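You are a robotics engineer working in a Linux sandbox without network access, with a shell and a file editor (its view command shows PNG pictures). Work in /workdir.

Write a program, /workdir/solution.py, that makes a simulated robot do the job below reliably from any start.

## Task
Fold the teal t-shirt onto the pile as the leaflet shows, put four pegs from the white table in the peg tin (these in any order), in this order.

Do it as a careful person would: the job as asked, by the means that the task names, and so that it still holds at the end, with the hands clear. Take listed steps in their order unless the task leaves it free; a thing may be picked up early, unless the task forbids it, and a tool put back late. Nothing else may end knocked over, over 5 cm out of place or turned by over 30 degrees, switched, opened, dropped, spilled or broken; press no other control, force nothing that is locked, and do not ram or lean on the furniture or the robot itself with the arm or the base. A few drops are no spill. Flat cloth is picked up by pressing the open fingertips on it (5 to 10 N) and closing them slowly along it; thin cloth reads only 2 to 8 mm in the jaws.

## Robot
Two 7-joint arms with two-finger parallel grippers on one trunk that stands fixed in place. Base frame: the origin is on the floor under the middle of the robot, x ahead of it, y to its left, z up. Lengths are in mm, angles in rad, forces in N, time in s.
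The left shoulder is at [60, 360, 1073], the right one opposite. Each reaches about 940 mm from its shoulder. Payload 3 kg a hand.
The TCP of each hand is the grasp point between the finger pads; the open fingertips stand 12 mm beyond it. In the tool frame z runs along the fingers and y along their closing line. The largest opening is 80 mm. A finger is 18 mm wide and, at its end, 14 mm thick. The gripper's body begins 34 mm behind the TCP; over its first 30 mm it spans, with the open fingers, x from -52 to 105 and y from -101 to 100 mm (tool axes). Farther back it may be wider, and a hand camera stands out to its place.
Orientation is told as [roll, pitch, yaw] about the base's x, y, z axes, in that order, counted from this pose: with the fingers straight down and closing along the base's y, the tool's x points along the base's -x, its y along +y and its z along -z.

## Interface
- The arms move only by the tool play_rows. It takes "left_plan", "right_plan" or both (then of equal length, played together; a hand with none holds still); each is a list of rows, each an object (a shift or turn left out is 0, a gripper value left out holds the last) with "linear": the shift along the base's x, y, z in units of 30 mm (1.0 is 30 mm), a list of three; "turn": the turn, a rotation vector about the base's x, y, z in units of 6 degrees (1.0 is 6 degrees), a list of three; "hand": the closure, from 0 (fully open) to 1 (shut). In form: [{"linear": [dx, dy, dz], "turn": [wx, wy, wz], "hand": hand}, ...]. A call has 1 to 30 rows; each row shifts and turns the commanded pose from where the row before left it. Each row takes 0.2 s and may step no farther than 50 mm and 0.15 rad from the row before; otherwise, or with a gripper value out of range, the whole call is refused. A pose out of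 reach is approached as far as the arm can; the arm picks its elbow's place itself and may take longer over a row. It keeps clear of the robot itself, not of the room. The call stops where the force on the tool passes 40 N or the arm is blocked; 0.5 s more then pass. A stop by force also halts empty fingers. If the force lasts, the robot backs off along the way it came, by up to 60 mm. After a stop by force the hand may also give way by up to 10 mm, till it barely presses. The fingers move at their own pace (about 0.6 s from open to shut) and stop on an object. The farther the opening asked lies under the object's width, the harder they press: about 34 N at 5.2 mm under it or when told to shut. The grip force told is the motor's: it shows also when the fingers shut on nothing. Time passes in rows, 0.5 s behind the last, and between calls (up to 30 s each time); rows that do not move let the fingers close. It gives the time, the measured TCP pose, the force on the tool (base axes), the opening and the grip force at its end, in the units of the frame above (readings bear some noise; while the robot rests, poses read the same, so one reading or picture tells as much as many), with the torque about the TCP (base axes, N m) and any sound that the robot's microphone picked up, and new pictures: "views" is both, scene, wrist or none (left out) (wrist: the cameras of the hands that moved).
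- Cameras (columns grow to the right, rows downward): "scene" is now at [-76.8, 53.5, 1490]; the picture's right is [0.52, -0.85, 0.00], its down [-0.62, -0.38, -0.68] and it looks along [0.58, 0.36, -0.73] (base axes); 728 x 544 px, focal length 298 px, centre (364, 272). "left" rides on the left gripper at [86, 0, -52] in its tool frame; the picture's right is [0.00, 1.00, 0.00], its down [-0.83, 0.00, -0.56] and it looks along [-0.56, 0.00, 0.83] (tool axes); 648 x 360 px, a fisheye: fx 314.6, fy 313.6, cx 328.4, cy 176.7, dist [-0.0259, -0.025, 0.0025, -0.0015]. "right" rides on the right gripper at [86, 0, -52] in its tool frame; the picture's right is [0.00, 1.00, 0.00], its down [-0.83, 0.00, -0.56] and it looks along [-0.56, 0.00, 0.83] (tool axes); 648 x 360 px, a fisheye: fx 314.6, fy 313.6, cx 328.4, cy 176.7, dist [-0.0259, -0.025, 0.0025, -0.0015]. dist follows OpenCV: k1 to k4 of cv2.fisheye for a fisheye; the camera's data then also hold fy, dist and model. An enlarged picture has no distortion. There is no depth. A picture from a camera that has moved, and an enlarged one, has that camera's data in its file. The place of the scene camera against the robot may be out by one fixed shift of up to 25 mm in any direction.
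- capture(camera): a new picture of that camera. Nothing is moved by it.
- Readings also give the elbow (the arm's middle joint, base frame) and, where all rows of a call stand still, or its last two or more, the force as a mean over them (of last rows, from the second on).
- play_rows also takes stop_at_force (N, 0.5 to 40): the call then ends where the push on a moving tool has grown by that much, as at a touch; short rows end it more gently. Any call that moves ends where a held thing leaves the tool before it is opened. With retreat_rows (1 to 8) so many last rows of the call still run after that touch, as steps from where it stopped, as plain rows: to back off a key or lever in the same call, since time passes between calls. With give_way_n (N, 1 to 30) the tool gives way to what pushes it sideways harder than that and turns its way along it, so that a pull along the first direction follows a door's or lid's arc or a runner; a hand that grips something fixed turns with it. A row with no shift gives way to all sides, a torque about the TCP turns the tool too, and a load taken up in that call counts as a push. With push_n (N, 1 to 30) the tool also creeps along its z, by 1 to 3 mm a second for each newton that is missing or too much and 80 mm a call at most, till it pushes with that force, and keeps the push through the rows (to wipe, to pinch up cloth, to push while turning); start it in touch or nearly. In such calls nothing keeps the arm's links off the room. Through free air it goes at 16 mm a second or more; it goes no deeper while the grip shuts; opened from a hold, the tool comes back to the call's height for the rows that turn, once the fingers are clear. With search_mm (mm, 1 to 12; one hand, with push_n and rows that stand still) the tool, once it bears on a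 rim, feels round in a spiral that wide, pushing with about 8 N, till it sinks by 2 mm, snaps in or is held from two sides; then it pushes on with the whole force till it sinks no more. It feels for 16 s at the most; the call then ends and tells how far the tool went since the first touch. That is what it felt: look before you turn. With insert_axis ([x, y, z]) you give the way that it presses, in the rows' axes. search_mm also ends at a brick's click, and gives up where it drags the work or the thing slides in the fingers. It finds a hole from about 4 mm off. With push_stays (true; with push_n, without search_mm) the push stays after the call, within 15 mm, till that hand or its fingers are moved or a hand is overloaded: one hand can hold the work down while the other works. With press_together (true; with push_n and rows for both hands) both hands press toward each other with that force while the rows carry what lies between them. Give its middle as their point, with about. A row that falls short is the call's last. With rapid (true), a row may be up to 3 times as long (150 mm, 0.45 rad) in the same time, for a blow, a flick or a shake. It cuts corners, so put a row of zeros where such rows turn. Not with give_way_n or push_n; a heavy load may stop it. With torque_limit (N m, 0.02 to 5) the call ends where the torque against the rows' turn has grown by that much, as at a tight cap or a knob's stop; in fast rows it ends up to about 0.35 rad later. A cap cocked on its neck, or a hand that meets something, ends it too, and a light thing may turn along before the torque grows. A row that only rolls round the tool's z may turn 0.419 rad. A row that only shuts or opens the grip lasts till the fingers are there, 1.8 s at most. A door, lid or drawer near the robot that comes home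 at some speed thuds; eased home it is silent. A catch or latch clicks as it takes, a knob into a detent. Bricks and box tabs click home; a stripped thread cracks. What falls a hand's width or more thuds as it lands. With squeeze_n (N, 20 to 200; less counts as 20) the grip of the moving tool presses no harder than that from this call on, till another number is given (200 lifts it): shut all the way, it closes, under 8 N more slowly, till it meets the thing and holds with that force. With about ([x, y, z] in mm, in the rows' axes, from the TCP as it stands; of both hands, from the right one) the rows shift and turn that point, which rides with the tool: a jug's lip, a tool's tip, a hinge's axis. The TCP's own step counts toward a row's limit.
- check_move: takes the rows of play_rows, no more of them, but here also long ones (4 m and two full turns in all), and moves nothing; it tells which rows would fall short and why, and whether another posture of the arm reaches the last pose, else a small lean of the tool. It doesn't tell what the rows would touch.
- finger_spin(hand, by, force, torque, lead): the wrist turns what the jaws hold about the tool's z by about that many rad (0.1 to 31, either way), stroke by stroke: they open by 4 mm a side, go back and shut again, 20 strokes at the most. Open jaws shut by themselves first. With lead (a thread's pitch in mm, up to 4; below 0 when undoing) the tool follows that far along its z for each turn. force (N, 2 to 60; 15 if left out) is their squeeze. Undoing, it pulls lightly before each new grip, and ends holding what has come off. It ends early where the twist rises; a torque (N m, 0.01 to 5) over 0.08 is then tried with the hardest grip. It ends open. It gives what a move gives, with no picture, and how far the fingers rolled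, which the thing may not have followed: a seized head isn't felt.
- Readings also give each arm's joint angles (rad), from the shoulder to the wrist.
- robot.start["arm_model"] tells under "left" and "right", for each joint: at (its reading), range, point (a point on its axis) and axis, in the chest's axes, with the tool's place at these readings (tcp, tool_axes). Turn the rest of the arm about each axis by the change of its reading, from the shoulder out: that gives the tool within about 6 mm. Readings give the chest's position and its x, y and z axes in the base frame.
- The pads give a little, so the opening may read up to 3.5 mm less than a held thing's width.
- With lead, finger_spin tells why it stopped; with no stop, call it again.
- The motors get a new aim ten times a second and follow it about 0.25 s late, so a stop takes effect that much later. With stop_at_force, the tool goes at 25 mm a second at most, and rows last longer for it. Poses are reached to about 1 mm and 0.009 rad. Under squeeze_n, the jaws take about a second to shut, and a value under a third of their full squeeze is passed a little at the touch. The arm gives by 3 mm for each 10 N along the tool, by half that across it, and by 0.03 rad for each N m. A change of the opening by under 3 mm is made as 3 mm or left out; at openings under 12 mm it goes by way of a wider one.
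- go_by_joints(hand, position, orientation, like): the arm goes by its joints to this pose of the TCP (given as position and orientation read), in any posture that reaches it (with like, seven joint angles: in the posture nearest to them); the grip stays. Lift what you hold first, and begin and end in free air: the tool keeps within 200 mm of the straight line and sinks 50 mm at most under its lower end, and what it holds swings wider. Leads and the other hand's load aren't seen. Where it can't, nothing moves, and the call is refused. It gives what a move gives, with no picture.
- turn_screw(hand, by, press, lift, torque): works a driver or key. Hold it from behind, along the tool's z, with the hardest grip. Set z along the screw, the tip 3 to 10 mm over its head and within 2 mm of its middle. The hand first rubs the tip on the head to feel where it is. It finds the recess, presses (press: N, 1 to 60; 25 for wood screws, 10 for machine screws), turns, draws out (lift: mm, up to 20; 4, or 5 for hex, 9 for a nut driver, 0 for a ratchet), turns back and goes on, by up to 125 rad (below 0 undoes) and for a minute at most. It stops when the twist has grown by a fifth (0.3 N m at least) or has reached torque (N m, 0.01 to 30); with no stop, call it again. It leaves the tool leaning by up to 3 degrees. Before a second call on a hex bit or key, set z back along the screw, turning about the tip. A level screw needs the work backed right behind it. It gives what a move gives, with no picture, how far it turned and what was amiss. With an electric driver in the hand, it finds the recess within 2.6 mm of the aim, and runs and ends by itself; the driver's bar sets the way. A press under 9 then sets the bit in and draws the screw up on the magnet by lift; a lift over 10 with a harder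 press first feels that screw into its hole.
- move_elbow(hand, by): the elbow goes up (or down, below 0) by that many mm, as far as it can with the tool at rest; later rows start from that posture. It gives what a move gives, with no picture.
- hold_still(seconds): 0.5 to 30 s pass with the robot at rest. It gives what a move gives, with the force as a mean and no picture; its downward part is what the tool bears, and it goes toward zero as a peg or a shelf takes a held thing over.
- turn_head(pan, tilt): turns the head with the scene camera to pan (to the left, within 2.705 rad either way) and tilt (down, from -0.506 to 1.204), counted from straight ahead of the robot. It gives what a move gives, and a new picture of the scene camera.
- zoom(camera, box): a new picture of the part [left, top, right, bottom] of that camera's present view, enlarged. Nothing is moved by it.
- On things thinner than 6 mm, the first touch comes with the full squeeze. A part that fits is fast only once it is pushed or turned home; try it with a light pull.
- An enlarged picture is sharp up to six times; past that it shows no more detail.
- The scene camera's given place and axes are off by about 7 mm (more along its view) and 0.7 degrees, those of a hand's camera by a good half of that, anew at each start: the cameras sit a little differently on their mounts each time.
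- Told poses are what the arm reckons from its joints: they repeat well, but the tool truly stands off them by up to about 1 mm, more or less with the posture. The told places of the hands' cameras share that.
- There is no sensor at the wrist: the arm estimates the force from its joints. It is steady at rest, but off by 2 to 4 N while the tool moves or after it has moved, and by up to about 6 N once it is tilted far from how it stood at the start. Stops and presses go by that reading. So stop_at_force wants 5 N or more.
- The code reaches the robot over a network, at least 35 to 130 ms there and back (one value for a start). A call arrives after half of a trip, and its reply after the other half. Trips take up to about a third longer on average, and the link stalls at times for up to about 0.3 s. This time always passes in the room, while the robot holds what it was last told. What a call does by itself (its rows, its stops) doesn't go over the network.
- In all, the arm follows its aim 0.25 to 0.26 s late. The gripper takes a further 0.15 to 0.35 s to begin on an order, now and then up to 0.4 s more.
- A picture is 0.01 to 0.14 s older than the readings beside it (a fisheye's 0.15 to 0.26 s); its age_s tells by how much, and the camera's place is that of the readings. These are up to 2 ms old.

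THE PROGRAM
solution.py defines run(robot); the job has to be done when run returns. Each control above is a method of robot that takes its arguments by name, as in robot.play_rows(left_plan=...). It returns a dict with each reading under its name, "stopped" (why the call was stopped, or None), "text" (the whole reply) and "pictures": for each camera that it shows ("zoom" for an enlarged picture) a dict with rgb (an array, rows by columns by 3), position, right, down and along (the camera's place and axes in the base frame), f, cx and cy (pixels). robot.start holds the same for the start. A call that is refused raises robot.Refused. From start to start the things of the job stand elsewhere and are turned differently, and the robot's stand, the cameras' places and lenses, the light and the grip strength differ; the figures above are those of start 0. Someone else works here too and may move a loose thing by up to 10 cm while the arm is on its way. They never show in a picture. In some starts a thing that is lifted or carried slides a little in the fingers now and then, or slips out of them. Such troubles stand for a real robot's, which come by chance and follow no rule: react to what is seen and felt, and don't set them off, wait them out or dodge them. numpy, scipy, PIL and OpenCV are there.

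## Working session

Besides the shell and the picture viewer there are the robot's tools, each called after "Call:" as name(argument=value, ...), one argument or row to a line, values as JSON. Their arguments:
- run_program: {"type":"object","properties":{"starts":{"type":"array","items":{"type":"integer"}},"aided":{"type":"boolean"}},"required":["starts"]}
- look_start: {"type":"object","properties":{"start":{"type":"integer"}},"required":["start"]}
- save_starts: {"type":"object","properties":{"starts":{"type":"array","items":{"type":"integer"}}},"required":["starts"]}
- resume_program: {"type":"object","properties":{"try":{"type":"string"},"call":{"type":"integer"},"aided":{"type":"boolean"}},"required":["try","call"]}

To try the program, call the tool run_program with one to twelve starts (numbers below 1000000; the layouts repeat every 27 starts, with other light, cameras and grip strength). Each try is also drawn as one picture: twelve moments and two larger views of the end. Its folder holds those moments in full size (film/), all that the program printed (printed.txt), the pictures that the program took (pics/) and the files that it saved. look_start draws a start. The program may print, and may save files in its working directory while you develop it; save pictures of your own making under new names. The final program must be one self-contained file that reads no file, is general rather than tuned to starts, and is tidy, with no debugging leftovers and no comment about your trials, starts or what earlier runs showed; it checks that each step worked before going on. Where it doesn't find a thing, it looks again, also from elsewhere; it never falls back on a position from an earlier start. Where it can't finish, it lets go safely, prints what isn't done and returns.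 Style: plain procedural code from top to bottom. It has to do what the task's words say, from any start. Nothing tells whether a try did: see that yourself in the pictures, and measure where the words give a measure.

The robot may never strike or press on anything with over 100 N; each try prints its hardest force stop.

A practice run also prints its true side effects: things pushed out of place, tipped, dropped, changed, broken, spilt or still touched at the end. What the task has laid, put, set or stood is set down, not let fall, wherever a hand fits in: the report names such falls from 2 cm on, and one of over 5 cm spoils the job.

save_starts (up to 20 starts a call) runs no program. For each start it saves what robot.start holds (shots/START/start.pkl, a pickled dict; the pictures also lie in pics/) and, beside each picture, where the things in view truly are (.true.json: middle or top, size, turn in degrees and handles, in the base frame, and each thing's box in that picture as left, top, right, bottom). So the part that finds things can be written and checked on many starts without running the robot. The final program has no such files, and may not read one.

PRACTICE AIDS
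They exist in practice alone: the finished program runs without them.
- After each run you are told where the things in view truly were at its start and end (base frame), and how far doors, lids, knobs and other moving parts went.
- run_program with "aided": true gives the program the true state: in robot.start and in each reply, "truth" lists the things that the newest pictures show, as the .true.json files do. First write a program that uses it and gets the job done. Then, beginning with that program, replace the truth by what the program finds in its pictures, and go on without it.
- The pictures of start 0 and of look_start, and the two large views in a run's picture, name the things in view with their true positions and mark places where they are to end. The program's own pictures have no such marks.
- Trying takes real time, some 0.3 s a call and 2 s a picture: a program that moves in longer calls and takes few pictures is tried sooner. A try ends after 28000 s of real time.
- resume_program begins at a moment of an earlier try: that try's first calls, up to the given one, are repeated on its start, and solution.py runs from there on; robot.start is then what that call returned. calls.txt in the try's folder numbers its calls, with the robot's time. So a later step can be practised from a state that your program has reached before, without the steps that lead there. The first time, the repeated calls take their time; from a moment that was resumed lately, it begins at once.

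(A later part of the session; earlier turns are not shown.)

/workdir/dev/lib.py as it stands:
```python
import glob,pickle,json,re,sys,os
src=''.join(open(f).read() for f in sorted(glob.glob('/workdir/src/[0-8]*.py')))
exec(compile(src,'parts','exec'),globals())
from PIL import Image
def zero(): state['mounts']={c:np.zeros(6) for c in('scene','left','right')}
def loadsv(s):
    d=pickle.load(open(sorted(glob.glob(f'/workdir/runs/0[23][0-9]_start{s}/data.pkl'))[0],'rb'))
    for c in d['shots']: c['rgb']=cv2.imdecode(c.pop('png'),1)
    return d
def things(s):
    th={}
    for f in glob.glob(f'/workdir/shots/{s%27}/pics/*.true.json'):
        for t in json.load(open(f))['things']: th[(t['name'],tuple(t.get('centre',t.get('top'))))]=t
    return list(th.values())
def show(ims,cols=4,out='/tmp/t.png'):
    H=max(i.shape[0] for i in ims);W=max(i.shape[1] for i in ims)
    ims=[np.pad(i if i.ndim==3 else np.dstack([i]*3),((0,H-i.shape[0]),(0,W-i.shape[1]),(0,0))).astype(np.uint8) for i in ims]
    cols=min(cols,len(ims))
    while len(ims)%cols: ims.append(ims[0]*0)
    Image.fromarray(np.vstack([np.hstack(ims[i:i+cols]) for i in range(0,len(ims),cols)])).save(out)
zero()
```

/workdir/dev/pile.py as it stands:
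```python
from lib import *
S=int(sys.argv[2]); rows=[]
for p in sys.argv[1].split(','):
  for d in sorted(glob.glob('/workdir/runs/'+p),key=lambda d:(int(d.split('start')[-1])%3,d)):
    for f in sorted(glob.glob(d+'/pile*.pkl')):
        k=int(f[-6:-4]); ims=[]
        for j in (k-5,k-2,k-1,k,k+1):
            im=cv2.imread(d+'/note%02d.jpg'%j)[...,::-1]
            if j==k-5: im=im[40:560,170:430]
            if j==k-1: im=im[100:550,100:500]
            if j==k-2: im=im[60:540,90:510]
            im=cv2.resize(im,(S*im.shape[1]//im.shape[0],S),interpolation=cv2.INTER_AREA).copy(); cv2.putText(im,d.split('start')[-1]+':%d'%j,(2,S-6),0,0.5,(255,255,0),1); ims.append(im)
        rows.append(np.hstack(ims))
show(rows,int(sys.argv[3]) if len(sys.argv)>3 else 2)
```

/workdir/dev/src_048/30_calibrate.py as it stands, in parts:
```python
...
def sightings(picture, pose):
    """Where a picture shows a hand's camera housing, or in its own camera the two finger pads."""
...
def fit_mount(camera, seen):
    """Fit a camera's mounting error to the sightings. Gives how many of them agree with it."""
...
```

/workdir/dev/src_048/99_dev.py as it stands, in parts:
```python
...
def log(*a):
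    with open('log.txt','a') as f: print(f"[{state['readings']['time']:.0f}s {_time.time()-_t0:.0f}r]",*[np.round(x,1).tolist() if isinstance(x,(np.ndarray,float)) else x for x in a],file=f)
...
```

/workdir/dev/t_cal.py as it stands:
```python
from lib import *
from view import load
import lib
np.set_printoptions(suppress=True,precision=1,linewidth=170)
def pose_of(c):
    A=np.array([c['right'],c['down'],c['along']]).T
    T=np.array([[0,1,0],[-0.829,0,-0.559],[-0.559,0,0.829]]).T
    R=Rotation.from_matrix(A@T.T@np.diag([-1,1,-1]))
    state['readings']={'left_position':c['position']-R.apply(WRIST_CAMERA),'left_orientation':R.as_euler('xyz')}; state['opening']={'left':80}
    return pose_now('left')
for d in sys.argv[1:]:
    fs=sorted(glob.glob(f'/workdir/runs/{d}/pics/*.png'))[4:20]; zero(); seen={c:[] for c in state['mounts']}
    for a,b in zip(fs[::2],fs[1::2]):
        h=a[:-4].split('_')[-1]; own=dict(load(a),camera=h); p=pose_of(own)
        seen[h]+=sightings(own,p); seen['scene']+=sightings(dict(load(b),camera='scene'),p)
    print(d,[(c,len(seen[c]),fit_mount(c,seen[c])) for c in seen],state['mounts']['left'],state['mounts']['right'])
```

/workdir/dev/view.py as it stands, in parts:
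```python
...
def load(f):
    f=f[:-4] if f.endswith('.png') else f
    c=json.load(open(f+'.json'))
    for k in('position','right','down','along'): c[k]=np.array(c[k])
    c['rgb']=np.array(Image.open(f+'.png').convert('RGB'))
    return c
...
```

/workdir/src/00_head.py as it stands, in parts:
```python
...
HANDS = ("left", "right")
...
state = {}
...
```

Call:
run_program(
  starts=[27,33,39,50,32,37,44,47,51,53,38,28],
  aided=true,
)

```text
start 27: the program ran to its end; ended at 34 s after 36 calls; force stops 0; side effects: none; picture: runs/051_start27/film.png
truly, at the start (base frame, mm): teal t-shirt middle [604.0, 514.0, 763.0], its own corners (two of the hem, then the upper outer ends) [[576.0, 502.0, 751.0], [572.0, 481.0, 741.0], [661.0, 475.0, 741.0], [503.0, 543.0, 741.0]], the middle of its top edge [641.0, 565.0, 742.0], 22% lying open; peg middle [400.0, 517.0, 748.0], turned -57.0 degrees; peg tin inside top [176.0, 743.0, 744.0], turned 58.0 degrees; peg middle [341.0, 778.0, 748.0], turned 151.0 degrees; peg middle [783.0, 1.0, 748.0], turned -92.0 degrees; peg middle [604.0, 175.0, 748.0], turned -4.0 degrees; leaflet middle [708.0, 696.0, 873.0], turned -31.0 degrees; peg tin middle [176.0, 743.0, 762.0], turned 58.0 degrees
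truly, at the end (base frame, mm): teal t-shirt middle [604.0, 514.0, 763.0], its own corners (two of the hem, then the upper outer ends) [[576.0, 502.0, 751.0], [572.0, 481.0, 741.0], [661.0, 475.0, 741.0], [503.0, 543.0, 741.0]], the middle of its top edge [641.0, 565.0, 742.0], 22% lying open; peg middle [400.0, 517.0, 748.0], turned -57.0 degrees; peg tin inside top [176.0, 743.0, 744.0], turned 58.0 degrees; peg middle [341.0, 778.0, 748.0], turned 151.0 degrees; peg middle [783.0, 1.0, 748.0], turned -92.0 degrees; peg middle [604.0, 175.0, 748.0], turned -4.0 degrees; leaflet middle [708.0, 696.0, 873.0], turned -31.0 degrees; peg tin middle [176.0, 743.0, 762.0], turned 58.0 degrees
Neither the shirt nor the pegs are done: the tin is not in view.

start 33: the program ran to its end; ended at 2100 s after 1172 calls; force stops 9, the hardest at 40 N; side effects: child pile was pushed out of place; picture: runs/051_start33/film.png
truly, at the start (base frame, mm): teal t-shirt middle [730.0, -107.0, 763.0], its own corners (two of the hem, then the upper outer ends) [[702.0, -118.0, 751.0], [697.0, -139.0, 741.0], [785.0, -150.0, 741.0], [632.0, -73.0, 741.0]], the middle of its top edge [770.0, -59.0, 742.0], 22% lying open; peg middle [556.0, 301.0, 748.0], turned -26.0 degrees; peg tin inside top [774.0, 179.0, 744.0], turned -20.0 degrees; peg middle [752.0, -311.0, 748.0], turned -145.0 degrees; peg middle [732.0, 445.0, 748.0], turned 172.0 degrees; peg middle [578.0, -267.0, 748.0], turned 132.0 degrees; peg tin middle [774.0, 179.0, 762.0], turned -20.0 degrees; folded yellow t-shirt middle [701.0, -476.0, 771.0], turned -93.0 degrees
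truly, at the end (base frame, mm): teal t-shirt middle [630.0, -467.0, 795.0], its own corners (two of the hem, then the upper outer ends) [[742.0, -461.0, 792.0], [705.0, -503.0, 790.0], [655.0, -413.0, 795.0], [634.0, -520.0, 793.0]], the middle of its top edge [725.0, -497.0, 788.0], 26% lying open; peg middle [790.0, 172.0, 752.0], turned 167.0 degrees; peg tin inside top [792.0, 192.0, 744.0], turned -19.0 degrees; peg middle [791.0, 175.0, 768.0], turned 168.0 degrees; peg middle [797.0, 207.0, 752.0], turned 167.0 degrees; peg middle [796.0, 207.0, 768.0], turned -14.0 degrees; folded yellow t-shirt middle [633.0, -467.0, 771.0], turned -101.0 degrees; folded red t-shirt middle [635.0, -479.0, 750.0], turned -103.0 degrees
The shirt is not folded onto the pile: the pile could not be slid back to its place.

start 39: the program ran to its end; ended at 2711 s after 1474 calls; force stops 1, the hardest at 40 N; side effects: none; picture: runs/051_start39/film.png
truly, at the start (base frame, mm): teal t-shirt middle [779.0, -60.0, 763.0], its own corners (two of the hem, then the upper outer ends) [[750.0, -67.0, 751.0], [742.0, -87.0, 741.0], [828.0, -110.0, 741.0], [687.0, -12.0, 741.0]], the middle of its top edge [826.0, -18.0, 742.0], 22% lying open; peg middle [799.0, -536.0, 748.0], turned 90.0 degrees; peg tin inside top [690.0, 569.0, 744.0], turned -17.0 degrees; peg middle [659.0, -585.0, 748.0], turned 27.0 degrees; peg middle [596.0, 175.0, 748.0], turned -109.0 degrees; peg middle [599.0, -34.0, 748.0], turned 85.0 degrees; folded yellow t-shirt middle [767.0, -345.0, 771.0], turned -117.0 degrees; folded red t-shirt middle [761.0, -347.0, 750.0], turned -119.0 degrees
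truly, at the end (base frame, mm): teal t-shirt middle [754.0, -358.0, 797.0], its own corners (two of the hem, then the upper outer ends) [[874.0, -340.0, 797.0], [852.0, -385.0, 797.0], [736.0, -382.0, 825.0], [775.0, -377.0, 792.0]], the middle of its top edge [784.0, -427.0, 799.0], 26% lying open; peg middle [697.0, 552.0, 752.0], turned 15.0 degrees; peg tin inside top [690.0, 569.0, 744.0], turned -17.0 degrees; peg middle [684.0, 585.0, 752.0], turned -161.0 degrees; peg middle [697.0, 552.0, 768.0], turned 15.0 degrees; peg middle [687.0, 582.0, 768.0], turned 18.0 degrees
The shirt is not folded onto the pile: it does not lie true on the pile.

start 50: the program ran to its end; ended at 21 s after 25 calls; force stops 0; side effects: none; picture: runs/051_start50/film.png
truly, at the start (base frame, mm): teal t-shirt middle [710.0, -154.0, 763.0], its own corners (two of the hem, then the upper outer ends) [[681.0, -164.0, 751.0], [675.0, -184.0, 741.0], [762.0, -202.0, 741.0], [614.0, -114.0, 741.0]], the middle of its top edge [753.0, -109.0, 742.0], 22% lying open; peg middle [572.0, -589.0, 748.0], turned 47.0 degrees; peg tin inside top [893.0, 335.0, 744.0], turned -98.0 degrees; peg middle [713.0, -241.0, 748.0], turned -17.0 degrees; peg middle [679.0, 412.0, 748.0], turned 103.0 degrees; peg middle [650.0, 3.0, 748.0], turned -29.0 degrees; folded yellow t-shirt middle [753.0, -537.0, 771.0], turned -82.0 degrees; peg tin middle [893.0, 335.0, 762.0], turned -98.0 degrees
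truly, at the end (base frame, mm): teal t-shirt middle [710.0, -154.0, 763.0], its own corners (two of the hem, then the upper outer ends) [[681.0, -164.0, 751.0], [675.0, -184.0, 741.0], [762.0, -202.0, 741.0], [614.0, -114.0, 741.0]], the middle of its top edge [753.0, -109.0, 742.0], 22% lying open; peg middle [572.0, -589.0, 748.0], turned 47.0 degrees; peg tin inside top [893.0, 335.0, 744.0], turned -98.0 degrees; peg middle [713.0, -241.0, 748.0], turned -17.0 degrees; peg middle [679.0, 412.0, 748.0], turned 103.0 degrees; peg middle [650.0, 3.0, 748.0], turned -29.0 degrees
Neither the shirt nor the pegs are done: the cameras do not show the hands clearly.

start 32: the program ran to its end; ended at 795 s after 480 calls; force stops 1, the hardest at 40 N; side effects: none; picture: runs/051_start32/film.png
truly, at the start (base frame, mm): teal t-shirt middle [587.0, 81.0, 764.0], its own corners (two of the hem, then the upper outer ends) [[557.0, 79.0, 751.0], [547.0, 61.0, 741.0], [629.0, 25.0, 741.0], [506.0, 142.0, 757.0]], the middle of its top edge [641.0, 117.0, 746.0], 22% lying open; peg middle [693.0, 130.0, 748.0], turned -152.0 degrees; peg tin inside top [870.0, 494.0, 744.0], turned 17.0 degrees; peg middle [555.0, -198.0, 748.0], turned -35.0 degrees; peg middle [495.0, 120.0, 748.0], turned 58.0 degrees; peg middle [450.0, -481.0, 748.0], turned 51.0 degrees; folded yellow t-shirt middle [677.0, -390.0, 771.0], turned -112.0 degrees; folded red t-shirt middle [671.0, -393.0, 750.0], turned -114.0 degrees
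truly, at the end (base frame, mm): teal t-shirt middle [666.0, -392.0, 794.0], its own corners (two of the hem, then the upper outer ends) [[774.0, -392.0, 791.0], [762.0, -432.0, 795.0], [670.0, -345.0, 804.0], [680.0, -459.0, 791.0]], the middle of its top edge [763.0, -416.0, 797.0], 25% lying open; peg middle [865.0, 509.0, 752.0], turned 11.0 degrees; peg tin inside top [870.0, 494.0, 744.0], turned 17.0 degrees; peg middle [864.0, 510.0, 768.0], turned -170.0 degrees; peg middle [874.0, 477.0, 768.0], turned 10.0 degrees; peg middle [876.0, 473.0, 752.0], turned -168.0 degrees

start 37: the program ran to its end; ended at 583 s after 348 calls; force stops 0; side effects: none; picture: runs/051_start37/film.png
truly, at the start (base frame, mm): teal t-shirt middle [620.0, 13.0, 763.0], its own corners (two of the hem, then the upper outer ends) [[590.0, 12.0, 750.0], [579.0, -6.0, 741.0], [659.0, -44.0, 741.0], [537.0, 77.0, 741.0]], the middle of its top edge [673.0, 47.0, 742.0], 22% lying open; peg middle [498.0, -87.0, 748.0], turned 31.0 degrees; peg tin inside top [807.0, 218.0, 744.0], turned -4.0 degrees; peg middle [480.0, 295.0, 748.0], turned -29.0 degrees; peg middle [654.0, -150.0, 748.0], turned -174.0 degrees; peg middle [669.0, 159.0, 748.0], turned -167.0 degrees; folded yellow t-shirt middle [728.0, -390.0, 771.0], turned -95.0 degrees; folded red t-shirt middle [726.0, -403.0, 750.0], turned -97.0 degrees; peg tin middle [807.0, 218.0, 762.0], turned -4.0 degrees
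truly, at the end (base frame, mm): teal t-shirt middle [707.0, -394.0, 794.0], its own corners (two of the hem, then the upper outer ends) [[814.0, -359.0, 791.0], [795.0, -429.0, 792.0], [716.0, -344.0, 804.0], [732.0, -448.0, 793.0]], the middle of its top edge [811.0, -398.0, 788.0], 26% lying open; peg middle [809.0, 234.0, 752.0], turned 170.0 degrees; peg tin inside top [807.0, 218.0, 744.0], turned -4.0 degrees; peg middle [805.0, 202.0, 768.0], turned 171.0 degrees; peg middle [805.0, 202.0, 752.0], turned 171.0 degrees; peg middle [811.0, 235.0, 768.0], turned -11.0 degrees

start 44: the program ran to its end; ended at 1415 s after 803 calls; force stops 1, the hardest at 40 N; side effects: none; picture: runs/051_start44/film.png
truly, at the start (base frame, mm): teal t-shirt middle [715.0, -99.0, 763.0], its own corners (two of the hem, then the upper outer ends) [[687.0, -89.0, 751.0], [669.0, -101.0, 741.0], [728.0, -168.0, 741.0], [663.0, -9.0, 741.0]], the middle of its top edge [777.0, -89.0, 742.0], 22% lying open; peg middle [619.0, -360.0, 748.0], turned -179.0 degrees; peg tin inside top [786.0, 402.0, 744.0], turned -89.0 degrees; peg middle [691.0, -286.0, 748.0], turned -102.0 degrees; peg middle [502.0, -26.0, 748.0], turned -93.0 degrees; peg middle [785.0, 173.0, 748.0], turned 162.0 degrees; peg tin middle [786.0, 402.0, 762.0], turned -89.0 degrees
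truly, at the end (base frame, mm): teal t-shirt middle [607.0, -514.0, 802.0], its own corners (two of the hem, then the upper outer ends) [[707.0, -468.0, 793.0], [581.0, -565.0, 787.0], [609.0, -478.0, 810.0], [609.0, -533.0, 788.0]], the middle of its top edge [720.0, -503.0, 783.0], 23% lying open; peg middle [790.0, 385.0, 752.0], turned -177.0 degrees; peg tin inside top [786.0, 402.0, 744.0], turned -89.0 degrees; peg middle [789.0, 387.0, 768.0], turned 2.0 degrees; peg middle [785.0, 417.0, 752.0], turned -176.0 degrees; peg middle [785.0, 420.0, 768.0], turned 6.0 degrees; folded yellow t-shirt middle [625.0, -523.0, 771.0], turned -76.0 degrees; folded red t-shirt middle [631.0, -519.0, 750.0], turned -77.0 degrees

start 47: the program ran to its end; ended at 554 s after 355 calls; force stops 0; side effects: none; picture: runs/051_start47/film.png
truly, at the start (base frame, mm): teal t-shirt middle [621.0, 136.0, 763.0], its own corners (two of the hem, then the upper outer ends) [[591.0, 135.0, 751.0], [580.0, 117.0, 741.0], [659.0, 78.0, 741.0], [539.0, 201.0, 741.0]], the middle of its top edge [675.0, 169.0, 742.0], 22% lying open; peg middle [539.0, 376.0, 748.0], turned -60.0 degrees; peg tin inside top [507.0, 644.0, 744.0], turned 97.0 degrees; peg middle [465.0, 186.0, 748.0], turned 63.0 degrees; peg middle [424.0, -42.0, 748.0], turned -66.0 degrees; peg middle [529.0, -508.0, 748.0], turned 32.0 degrees; folded yellow t-shirt middle [591.0, -274.0, 771.0], turned -95.0 degrees; folded red t-shirt middle [588.0, -287.0, 750.0], turned -97.0 degrees; peg tin middle [507.0, 644.0, 762.0], turned 97.0 degrees
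truly, at the end (base frame, mm): teal t-shirt middle [566.0, -268.0, 795.0], its own corners (two of the hem, then the upper outer ends) [[679.0, -225.0, 788.0], [672.0, -289.0, 791.0], [574.0, -219.0, 794.0], [587.0, -323.0, 795.0]], the middle of its top edge [664.0, -259.0, 792.0], 26% lying open; peg middle [515.0, 627.0, 752.0], turned 31.0 degrees; peg tin inside top [507.0, 644.0, 744.0], turned 97.0 degrees; peg middle [516.0, 629.0, 768.0], turned -150.0 degrees; peg middle [495.0, 655.0, 752.0], turned 32.0 degrees; peg middle [500.0, 662.0, 768.0], turned -148.0 degrees; peg tin middle [507.0, 644.0, 762.0], turned 97.0 degrees

start 51: the program ran to its end; ended at 1515 s after 875 calls; force stops 3, the hardest at 40 N; side effects: none; picture: runs/051_start51/film.png
truly, at the start (base frame, mm): teal t-shirt middle [652.0, -8.0, 763.0], its own corners (two of the hem, then the upper outer ends) [[622.0, -11.0, 751.0], [612.0, -30.0, 741.0], [695.0, -62.0, 741.0], [564.0, 49.0, 741.0]], the middle of its top edge [702.0, 30.0, 742.0], 22% lying open; peg middle [465.0, 381.0, 748.0], turned -45.0 degrees; peg tin inside top [733.0, 256.0, 744.0], turned -54.0 degrees; peg middle [638.0, -488.0, 748.0], turned 150.0 degrees; peg middle [473.0, -464.0, 748.0], turned -60.0 degrees; peg middle [481.0, 134.0, 748.0], turned -179.0 degrees; folded yellow t-shirt middle [653.0, -264.0, 771.0], turned -81.0 degrees; folded red t-shirt middle [655.0, -267.0, 750.0], turned -83.0 degrees; peg tin middle [733.0, 256.0, 762.0], turned -54.0 degrees
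truly, at the end (base frame, mm): teal t-shirt middle [642.0, -267.0, 795.0], its own corners (two of the hem, then the upper outer ends) [[738.0, -242.0, 791.0], [740.0, -290.0, 795.0], [646.0, -237.0, 804.0], [638.0, -282.0, 786.0]], the middle of its top edge [737.0, -262.0, 788.0], 27% lying open; peg middle [748.0, 249.0, 752.0], turned 176.0 degrees; peg tin inside top [755.0, 266.0, 744.0], turned -43.0 degrees; peg middle [755.0, 281.0, 752.0], turned 173.0 degrees; peg middle [753.0, 247.0, 768.0], turned -5.0 degrees; peg middle [752.0, 281.0, 768.0], turned 173.0 degrees

start 53: the program ran to its end; ended at 1197 s after 688 calls; force stops 0; side effects: none; picture: runs/051_start53/film.png
truly, at the start (base frame, mm): teal t-shirt middle [701.0, 130.0, 763.0], its own corners (two of the hem, then the upper outer ends) [[671.0, 135.0, 751.0], [656.0, 120.0, 741.0], [725.0, 65.0, 741.0], [635.0, 210.0, 741.0]], the middle of its top edge [760.0, 150.0, 742.0], 22% lying open; peg middle [529.0, 57.0, 748.0], turned -118.0 degrees; peg tin inside top [717.0, 414.0, 744.0], turned 137.0 degrees; peg middle [687.0, -144.0, 748.0], turned 41.0 degrees; peg middle [530.0, 495.0, 748.0], turned -120.0 degrees; peg middle [494.0, 176.0, 748.0], turned -27.0 degrees; folded yellow t-shirt middle [631.0, -332.0, 771.0], turned -63.0 degrees; folded red t-shirt middle [633.0, -344.0, 750.0], turned -66.0 degrees; peg tin middle [717.0, 414.0, 762.0], turned 137.0 degrees
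truly, at the end (base frame, mm): teal t-shirt middle [631.0, -336.0, 796.0], its own corners (two of the hem, then the upper outer ends) [[713.0, -252.0, 793.0], [729.0, -334.0, 792.0], [623.0, -267.0, 803.0], [631.0, -307.0, 788.0]], the middle of its top edge [713.0, -272.0, 788.0], 26% lying open; peg middle [721.0, 399.0, 768.0], turned 5.0 degrees; peg tin inside top [717.0, 414.0, 744.0], turned 137.0 degrees; peg middle [721.0, 397.0, 752.0], turned 5.0 degrees; peg middle [716.0, 430.0, 768.0], turned -176.0 degrees; peg middle [718.0, 430.0, 752.0], turned -179.0 degrees

start 38: the program ran to its end; ended at 605 s after 368 calls; force stops 0; side effects: none; picture: runs/051_start38/film.png
truly, at the start (base frame, mm): teal t-shirt middle [610.0, -9.0, 763.0], its own corners (two of the hem, then the upper outer ends) [[582.0, -19.0, 751.0], [576.0, -40.0, 741.0], [663.0, -54.0, 741.0], [513.0, 29.0, 741.0]], the middle of its top edge [652.0, 37.0, 742.0], 23% lying open; peg middle [763.0, -168.0, 748.0], turned 105.0 degrees; peg tin inside top [873.0, 356.0, 744.0], turned -145.0 degrees; peg middle [494.0, 436.0, 748.0], turned 81.0 degrees; peg middle [522.0, -263.0, 748.0], turned 162.0 degrees; peg middle [450.0, 269.0, 748.0], turned -116.0 degrees; peg tin middle [873.0, 356.0, 762.0], turned -145.0 degrees; leaflet middle [975.0, -73.0, 873.0], turned -81.0 degrees
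truly, at the end (base frame, mm): teal t-shirt middle [701.0, -498.0, 794.0], its own corners (two of the hem, then the upper outer ends) [[791.0, -441.0, 791.0], [778.0, -475.0, 791.0], [688.0, -447.0, 795.0], [736.0, -532.0, 790.0]], the middle of its top edge [798.0, -454.0, 792.0], 27% lying open; peg middle [881.0, 340.0, 768.0], turned -1.0 degrees; peg tin inside top [873.0, 356.0, 744.0], turned -145.0 degrees; peg middle [876.0, 339.0, 752.0], turned -2.0 degrees; peg middle [874.0, 372.0, 768.0], turned -180.0 degrees; peg middle [871.0, 373.0, 752.0], turned 180.0 degrees

start 28: the program ran to its end; ended at 23 s after 25 calls; force stops 0; side effects: none; picture: runs/051_start28/film.png
truly, at the start (base frame, mm): teal t-shirt middle [620.0, 13.0, 763.0], its own corners (two of the hem, then the upper outer ends) [[590.0, 12.0, 750.0], [579.0, -6.0, 741.0], [659.0, -44.0, 741.0], [537.0, 77.0, 741.0]], the middle of its top edge [673.0, 47.0, 742.0], 22% lying open; peg middle [526.0, 206.0, 748.0], turned -7.0 degrees; peg tin inside top [945.0, 468.0, 744.0], turned -127.0 degrees; peg middle [642.0, 486.0, 748.0], turned 3.0 degrees; peg middle [484.0, -655.0, 748.0], turned 176.0 degrees; peg middle [587.0, -147.0, 748.0], turned -152.0 degrees; folded yellow t-shirt middle [645.0, -339.0, 771.0], turned -101.0 degrees; folded red t-shirt middle [641.0, -351.0, 750.0], turned -103.0 degrees
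truly, at the end (base frame, mm): teal t-shirt middle [620.0, 13.0, 763.0], its own corners (two of the hem, then the upper outer ends) [[590.0, 12.0, 750.0], [579.0, -6.0, 741.0], [659.0, -44.0, 741.0], [537.0, 77.0, 741.0]], the middle of its top edge [673.0, 47.0, 742.0], 22% lying open; peg middle [526.0, 206.0, 748.0], turned -7.0 degrees; peg tin inside top [945.0, 468.0, 744.0], turned -127.0 degrees; peg middle [642.0, 486.0, 748.0], turned 3.0 degrees; peg middle [484.0, -655.0, 748.0], turned 176.0 degrees; peg middle [587.0, -147.0, 748.0], turned -152.0 degrees
Neither the shirt nor the pegs are done: the cameras do not show the hands clearly.
```

```bash
cd /workdir/dev; for d in /workdir/runs/051*; do echo == $d $(grep -oE "NOTE [0-9]+ 0 (ends|tips|hem)" $d/log.txt | cut -d' ' -f4 | cut -c1 | tr -d '\n'); grep -E 'ONPILE|MISFIT|slide back|AFTER shirt|limit' $d/log.txt | cut -c1-170; done; python3 pile.py '051*' 200 2
```

```text
== /workdir/runs/051_start27
== /workdir/runs/051_start28
== /workdir/runs/051_start32 eth
[529s 2138r] slide back 15 [838.6, -2.0]
[654s 2641r] ONPILE edges [-4.0, -9.0, -11.0, -8.2] bulges [0.0, 3.0, 0.0, 2.2] askew 2.5 bare 3.9 creased 1.1
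[654s 2641r] MISFIT 78.2
[684s 2712r] #404 r [406, -373, 755, -4, 15, -1] F[0.3, 0.2, 0.0] o80.0 g0.0 J[-1.7, -0.8, 2.1, 2.7, 2.1, 0.6, -1.4] stopped in row 6 (right hand): the force on the tool 
[710s 2789r] AFTER shirt_onto_pile hem [806.0, 0.0] edge [381.0, 0.0] home [674.9, -389.0] -21.0 pile [674.3, -394.7] -6.0
== /workdir/runs/051_start33 ehhethtteteethhththeth
[1669s 6535r] slide back 25 [857.9, -79.2]
[1860s 6941r] ONPILE edges [6.0, 2.8, -17.0, -4.0] bulges [0.0, 4.2, 0.0, 0.0] askew 4.8 bare 7.3 creased 1.6
[1860s 6941r] MISFIT 89.5
[1891s 7038r] #1046 r [485, -433, 755, -14, 19, -5] F[3.1, -1.1, 0.6] o80.0 g0.1 stopped in row 3 (right hand): the force on the tool passed its limit at 40 N (the readin
[1903s 7051r] #1052 r [498, -436, 754, -14, 19, -5] F[0.6, -0.3, 0.2] o80.0 g0.3 stopped in row 4 (right hand): the force on the tool passed its limit at 40 N (the readin
[1915s 7064r] #1058 r [492, -436, 755, -14, 19, -5] F[-0.4, -0.7, -0.4] o80.0 g0.1 stopped in row 3 (right hand): the force on the tool passed its limit at 40 N (the read
[1928s 7079r] #1064 r [504, -439, 755, -14, 19, -5] F[-1.3, -1.0, 0.0] o79.9 g0.0 stopped in row 5 (right hand): the force on the tool passed its limit at 40 N (the readi
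[1941s 7098r] #1070 r [506, -439, 755, -14, 19, -5] F[-1.6, -0.2, 0.4] o80.0 g0.0 J[0.4, 0.7, -0.7, 2.6, -0.8, -0.5, 1.0] stopped in row 4 (right hand): the force on the 
[1954s 7114r] #1076 r [489, -435, 754, -14, 19, -5] F[0.0, -1.7, -0.2] o79.9 g0.0 stopped in row 3 (right hand): the force on the tool passed its limit at 40 N (the readi
[1967s 7129r] #1083 r [495, -436, 755, -14, 20, -5] F[-0.9, -0.2, 0.7] o80.0 g0.6 stopped in row 4 (right hand): the force on the tool passed its limit at 40 N (the readi
[1980s 7147r] #1089 r [513, -442, 755, -13, 19, -5] F[1.0, -3.3, 0.6] o79.9 g0.0 stopped in row 5 (right hand): the force on the tool passed its limit at 40 N (the readin
[1992s 7162r] #1095 r [495, -444, 755, -11, 20, -4] F[1.0, -1.4, -0.2] o80.0 g0.0 stopped in row 3 (right hand): the force on the tool passed its limit at 40 N (the readi
[1998s 7168r] AFTER shirt_onto_pile hem [829.0, -80.0] edge [479.0, 0.0] home [700.0, -478.3] -3.0 pile [638.9, -471.7] -11.0
== /workdir/runs/051_start37 eh
[290s 1095r] slide back 10 [816.6, -34.6]
[441s 1758r] ONPILE edges [-4.0, -1.0, -9.0, -9.0] bulges [3.0, 2.0, 0.0, 0.0] askew 5.4 bare 6.0 creased 0.9
[441s 1758r] MISFIT 66.2
[496s 1985r] AFTER shirt_onto_pile hem [788.0, -40.0] edge [383.0, 0.0] home [726.8, -391.6] -4.0 pile [721.0, -397.0] 6.0
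== /workdir/runs/051_start38 eh
[338s 1174r] slide back 20 [811.2, -12.5]
[485s 1831r] ONPILE edges [-8.0, -1.0, -12.0, 0.0] bulges [5.0, 2.0, 0.0, 0.0] askew 4.0 bare 5.5 creased 1.1
[485s 1831r] MISFIT 90.9
[516s 1967r] AFTER shirt_onto_pile hem [783.0, 0.0] edge [383.0, 0.0] home [714.4, -491.5] 27.0 pile [713.3, -498.9] 29.0
== /workdir/runs/051_start39 ehethethhtetettethetthheetteth
[525s 2414r] slide back 30 [893.5, -0.7]
[747s 3070r] ONPILE edges [11.0, 1.0, -14.0, 1.4] bulges [1.0, 1.0, 1.0, 0.6] askew 8.7 bare 8.3 creased 5.3
[747s 3070r] MISFIT 106.0
[2305s 8257r] slide back 35 [895.3, 10.4]
[2506s 8616r] MISFIT inf
[2541s 8691r] #1366 r [632, -290, 755, -25, 18, -9] F[0.6, 0.3, 0.2] o79.7 g0.1 stopped in row 18 (right hand): the force on the tool passed its limit at 40 N (the readin
[2564s 8728r] AFTER shirt_onto_pile hem [869.0, 0.0] edge [529.0, 0.0] home [768.9, -344.6] -27.0 pile [762.6, -350.2] -22.0
== /workdir/runs/051_start44 ethetteh
[540s 1985r] slide back 40 [856.0, 11.0]
[673s 2483r] ONPILE edges [11.0, 8.4, -26.0, -5.0] bulges [6.0, 3.6, 0.0, 0.0] askew 1.9 bare 9.8 creased 0.1
[673s 2483r] MISFIT 136.8
[1155s 4144r] slide back 40 [855.6, -1.8]
[1299s 4708r] ONPILE edges [-6.0, -4.0, -9.2, -19.0] bulges [2.0, 0.0, 3.2, 1.0] askew 0.7 bare 9.3 creased 0.9
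[1299s 4708r] MISFIT 104.5
[1329s 4781r] #735 r [506, -553, 755, 13, 19, 4] F[0.4, -1.1, 0.1] o80.1 g0.0 stopped in row 8 (right hand): the force on the tool passed its limit at 40 N (the readings 
[1333s 4788r] AFTER shirt_onto_pile hem [832.0, 0.0] edge [432.0, 0.0] home [638.9, -524.8] 13.0 pile [628.1, -523.0] 15.0
== /workdir/runs/051_start47 eh
[294s 1161r] slide back 10 [764.6, 56.8]
[431s 1812r] ONPILE edges [6.0, -7.6, -17.0, -7.0] bulges [1.0, 2.6, 1.0, 2.0] askew 6.9 bare 5.4 creased 2.7
[431s 1812r] MISFIT 89.5
[452s 1861r] AFTER shirt_onto_pile hem [746.0, 60.0] edge [381.0, 0.0] home [588.9, -275.1] -4.0 pile [577.0, -270.2] 1.0
== /workdir/runs/051_start50
== /workdir/runs/051_start51 eheettehethh
[413s 1749r] ONPILE edges [11.8, 8.4, -32.0, -9.2] bulges [5.2, 1.6, 1.0, 2.2] askew 1.9 bare 9.0 creased 1.2
[413s 1749r] MISFIT 168.4
[1338s 5395r] ONPILE edges [3.0, 6.0, -17.0, 3.0] bulges [1.0, 1.0, 0.0, 1.0] askew 0.0 bare 6.1 creased 3.1
[1338s 5395r] MISFIT 89.5
[1346s 5400r] #769 r [455, -297, 755, 7, 19, 2] F[-1.6, -0.5, -0.7] o79.8 g0.0 J[0.7, 0.6, -0.6, 2.7, -0.6, -0.5, 0.7] stopped in row 3 (right hand): the force on the too
[1363s 5411r] #776 r [460, -297, 755, 7, 19, 2] F[-1.5, -0.8, -0.2] o79.8 g0.1 J[0.7, 0.6, -0.6, 2.7, -0.6, -0.5, 0.7] stopped in row 4 (right hand): the force on the too
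[1378s 5421r] #783 r [455, -298, 755, 7, 20, 2] F[-2.1, -0.4, -0.1] o79.8 g0.1 J[-1.6, -0.9, 2.2, 2.6, 2.1, 0.6, -1.4] stopped in row 3 (right hand): the force on the too
[1403s 5452r] AFTER shirt_onto_pile hem [696.7, 20.0] edge [381.9, 0.0] home [651.8, -267.2] 9.0 pile [651.1, -273.5] 11.0
== /workdir/runs/051_start53 eheteth
[355s 1307r] slide back 40 [862.4, -0.7]
[472s 1896r] ONPILE edges [-14.2, -7.6, -5.0, -3.6] bulges [6.2, 1.6, 0.0, 2.6] askew 1.9 bare 9.3 creased 1.3
[472s 1896r] MISFIT 103.7
[1000s 3962r] slide back 45 [863.3, -16.9]
[1116s 4487r] ONPILE edges [0.4, -8.0, -18.6, 0.0] bulges [0.6, 0.0, 0.6, 0.0] askew 8.9 bare 7.1 creased 1.4
[1116s 4487r] MISFIT 97.9
[1116s 4488r] AFTER shirt_onto_pile hem [833.0, 0.0] edge [433.0, 0.0] home [632.3, -336.0] 27.0 pile [642.0, -340.7] 27.0
```

View /tmp/t.png

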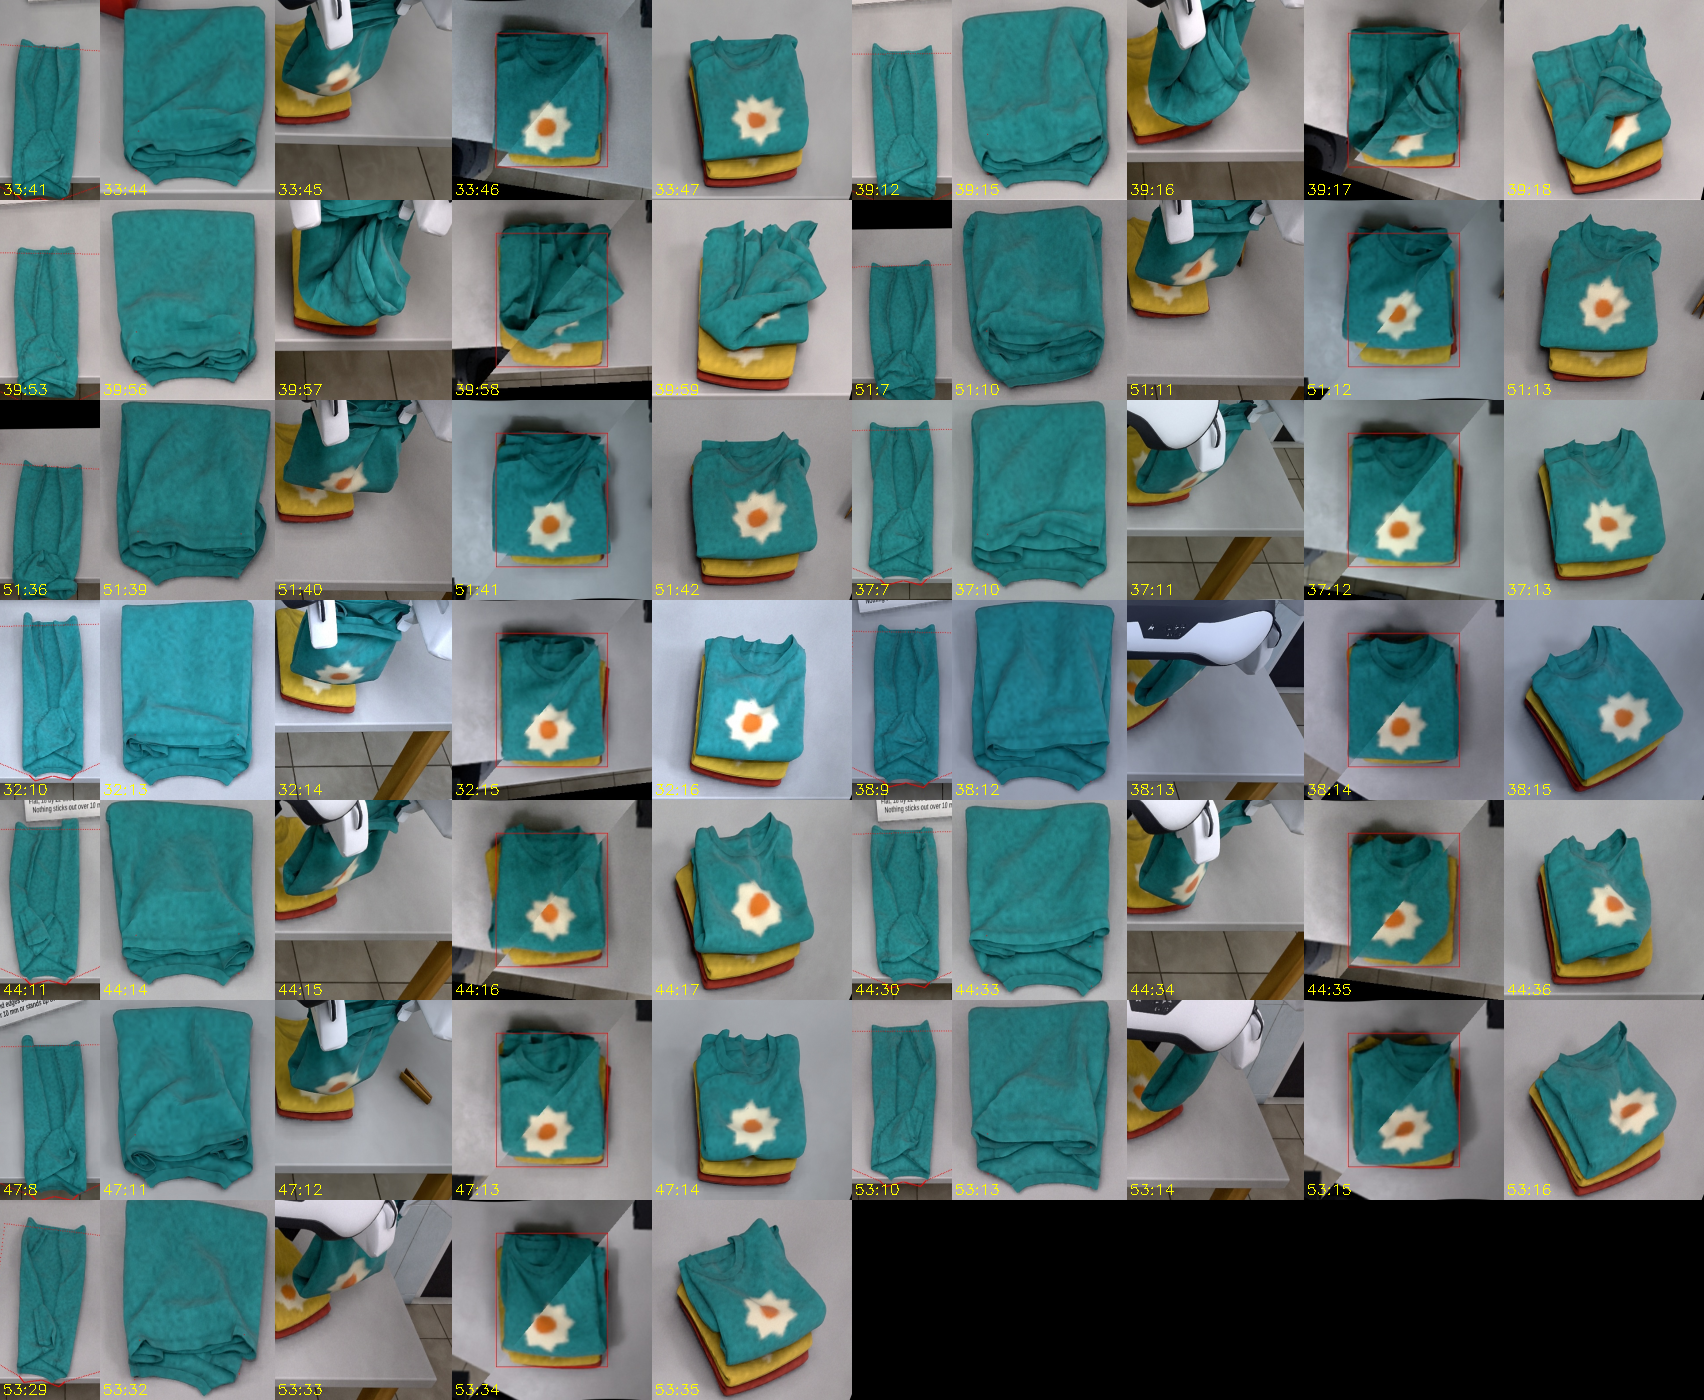

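```bash
cd /workdir/dev; cat t_cal3.py | head -40; ls ../runs/051_start50/pics; cat ../runs/051_start50/calls.txt | head -8; cat view.py | head -30
```

```text
from t_cal import *
import lib
D={s:loadsv(s) for s in(18,19,21,22,23,26)}
obs={};ims=[]
for s,d in D.items():
    zero(); seen=[(*x,p['pose']) for p in d['shots'] if p['tag']=='scenepad' for x in sightings(p,p['pose'])]
    fit_mount('scene',[x[:3] for x in seen]); p0=d['shots'][0]
    pe=[(p0,np.array([*c,748.]),project(p0,[c[0]+e[0],c[1]+e[1],748.])) for c,e in pegerr(d,things(s))]
    obs[s]=(seen,pe)
    if s in(18,26):
        for p,P,px,pose in seen:
            im=p['rgb'].copy(); cv2.circle(im,tuple(np.round(px).astype(int).tolist()),2,(255,0,0),-1); u,v=np.round(px).astype(int); ims.append(np.pad(im,((100,100),(100,100),(0,0)))[v:v+200,u:u+200])
def res(x,pr=False):
    out=[]
    for i,(s,(seen,pe)) in enumerate(obs.items()):
        state['mounts']['scene']=x[3+6*i:9+6*i]
        a=[(project(p,pose[:3]+turn_of(pose).apply(x[:3]))-px)*np.linalg.norm(P-p['position'])/p['f'] for p,P,px,pose in seen]
        b=[(project(p,P)-px)*np.linalg.norm(P-p['position'])/p['f'] for p,P,px in pe]
        if pr: print(s,np.round(a,1).tolist(),'\n    ',np.round(b,1).tolist())
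        out+=a+b
    return np.ravel(out)
x=least_squares(res,np.r_[-90,0,60,np.zeros(36)],loss='soft_l1',f_scale=0.5).x; print(x[:3]); res(x,True); show(ims,8)
000_left.json
000_left.png
000_right.json
000_right.png
000_scene.json
000_scene.png
002_scene.json
002_scene.png
004_left.json
004_left.png
005_zoom.json
005_zoom.png
006_right.json
006_right.png
007_zoom.json
007_zoom.png
009_left.json
009_left.png
010_zoom.json
010_zoom.png
012_right.json
012_right.png
013_zoom.json
013_zoom.png
015_left.json
015_left.png
016_zoom.json
016_zoom.png
017_right.json
017_right.png
018_zoom.json
018_zoom.png
021_left.json
021_left.png
022_zoom.json
022_zoom.png
023_right.json
023_right.png
024_zoom.json
024_zoom.png
1 3.2 s play_rows
2 4.3 s turn_head
3 7.3 s play_rows
4 7.3 s capture
5 7.4 s zoom
6 7.5 s capture
7 7.5 s zoom
8 9.3 s play_rows
import json,glob,numpy as np,cv2,sys
from PIL import Image
from xlib import project
def load(f):
    f=f[:-4] if f.endswith('.png') else f
    c=json.load(open(f+'.json'))
    for k in('position','right','down','along'): c[k]=np.array(c[k])
    c['rgb']=np.array(Image.open(f+'.png').convert('RGB'))
    return c
def top(c,x0=300,x1=900,y0=-300,y1=400,z=743,s=1.0,grid=50):
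    X,Y=np.meshgrid(np.arange(x1,x0,-s),np.arange(y1,y0,-s),indexing='ij')
    u=project(c,np.stack([X,Y,np.full_like(X,z,dtype=float)],-1)).astype(np.float32)
    im=cv2.remap(c['rgb'],u[...,0],u[...,1],cv2.INTER_CUBIC)
    if grid:
        for x in range(int(np.ceil(x0/grid))*grid,int(x1),grid):
            for y in range(int(np.ceil(y0/grid))*grid,int(y1),grid):
                cv2.circle(im,(int((y1-y)/s),int((x1-x)/s)),1,(255,0,0),-1)
            if x%100==0: cv2.putText(im,str(x),(0,int((x1-x)/s)+4),0,0.35,(255,255,0))
        for y in range(int(np.ceil(y0/100))*100,int(y1),100): cv2.putText(im,str(y),(int((y1-y)/s)-10,10),0,0.35,(255,255,0))
    return im
if __name__=='__main__':
    fs=[f for p in sys.argv[1].split(',') for f in sorted(glob.glob('/workdir/runs/'+p+'.png'))]
    a=[float(v) for v in sys.argv[2:]]
    ims=[top(load(f),*a) for f in fs]
    n=min(4,len(ims))
    while len(ims)%n: ims.append(ims[0]*0)
    Image.fromarray(np.vstack([np.hstack(ims[i:i+n]) for i in range(0,len(ims),n)])).save('/tmp/t.png')
```

```bash
cd /workdir/dev; cat > t_cal4.py <<'E'
from notes import *
def shots(d):
    L=open(d+'/log.txt').read().split('\n'); out=[]
    fs=sorted(glob.glob(d+'/pics/*.png'),key=lambda f:int(os.path.basename(f).split('_')[0]))[4:20]
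    for i in range(0,16,2):
        hand=HANDS[i//2%2]; own=dict(load(fs[i]),camera=hand); z=dict(load(fs[i+1]),camera='scene')
        A=np.array([own['right'],own['down'],own['along']]).T
        T=np.array([[0,1,0],[-0.83,0,-0.56],[-0.56,0,0.83]]).T
        out.append((hand,own,z))
    ps=[l for l in L if re.search(r'#\d+ l .* r ',l)][1:5]
    poses=[]
    for l in ps: poses+=[np.r_[eval(m),80.] for m in re.findall(r'[lr] (\[[^]]*\])',l)]
    return [(*o,p) for o,p in zip(out,poses)]
if __name__=='__main__':
  ims=[]
  for d in sorted(glob.glob('/workdir/runs/'+sys.argv[1])):
    zero(); seen={c:[] for c in state['mounts']}; S=shots(d)
    for hand,own,z,pose in S: seen['scene']+=sightings(z,pose); seen[hand]+=sightings(own,pose)
    r={c:(len(seen[c]),fit_mount(c,seen[c])) for c in seen}; print(d[-7:],r)
    if min(v[1] for v in r.values())<4:
        for hand,own,z,pose in S:
            bad=min(r,key=lambda c:r[c][1])
            if bad=='scene': ims.append(cv2.resize(z['rgb'],(400,300)))
            elif bad==hand: ims.append(own['rgb'][60:360,130:530])
  if ims: show(ims,4)
E
python3 t_cal4.py '051*'
```

```text
start27 {'scene': (8, 7), 'left': (8, 7), 'right': (8, 8)}
start28 {'scene': (7, 7), 'left': (0, 0), 'right': (7, 7)}
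start32 {'scene': (8, 8), 'left': (8, 7), 'right': (7, 7)}
start33 {'scene': (8, 8), 'left': (5, 5), 'right': (8, 8)}
start37 {'scene': (8, 8), 'left': (8, 7), 'right': (8, 7)}
start38 {'scene': (8, 6), 'left': (7, 7), 'right': (8, 8)}
start39 {'scene': (8, 7), 'left': (6, 6), 'right': (7, 7)}
start44 {'scene': (8, 8), 'left': (7, 7), 'right': (8, 8)}
start47 {'scene': (8, 8), 'left': (8, 8), 'right': (8, 8)}
start50 {'scene': (8, 8), 'left': (0, 0), 'right': (7, 7)}
start51 {'scene': (8, 7), 'left': (8, 8), 'right': (7, 7)}
start53 {'scene': (8, 7), 'left': (6, 6), 'right': (7, 7)}
```

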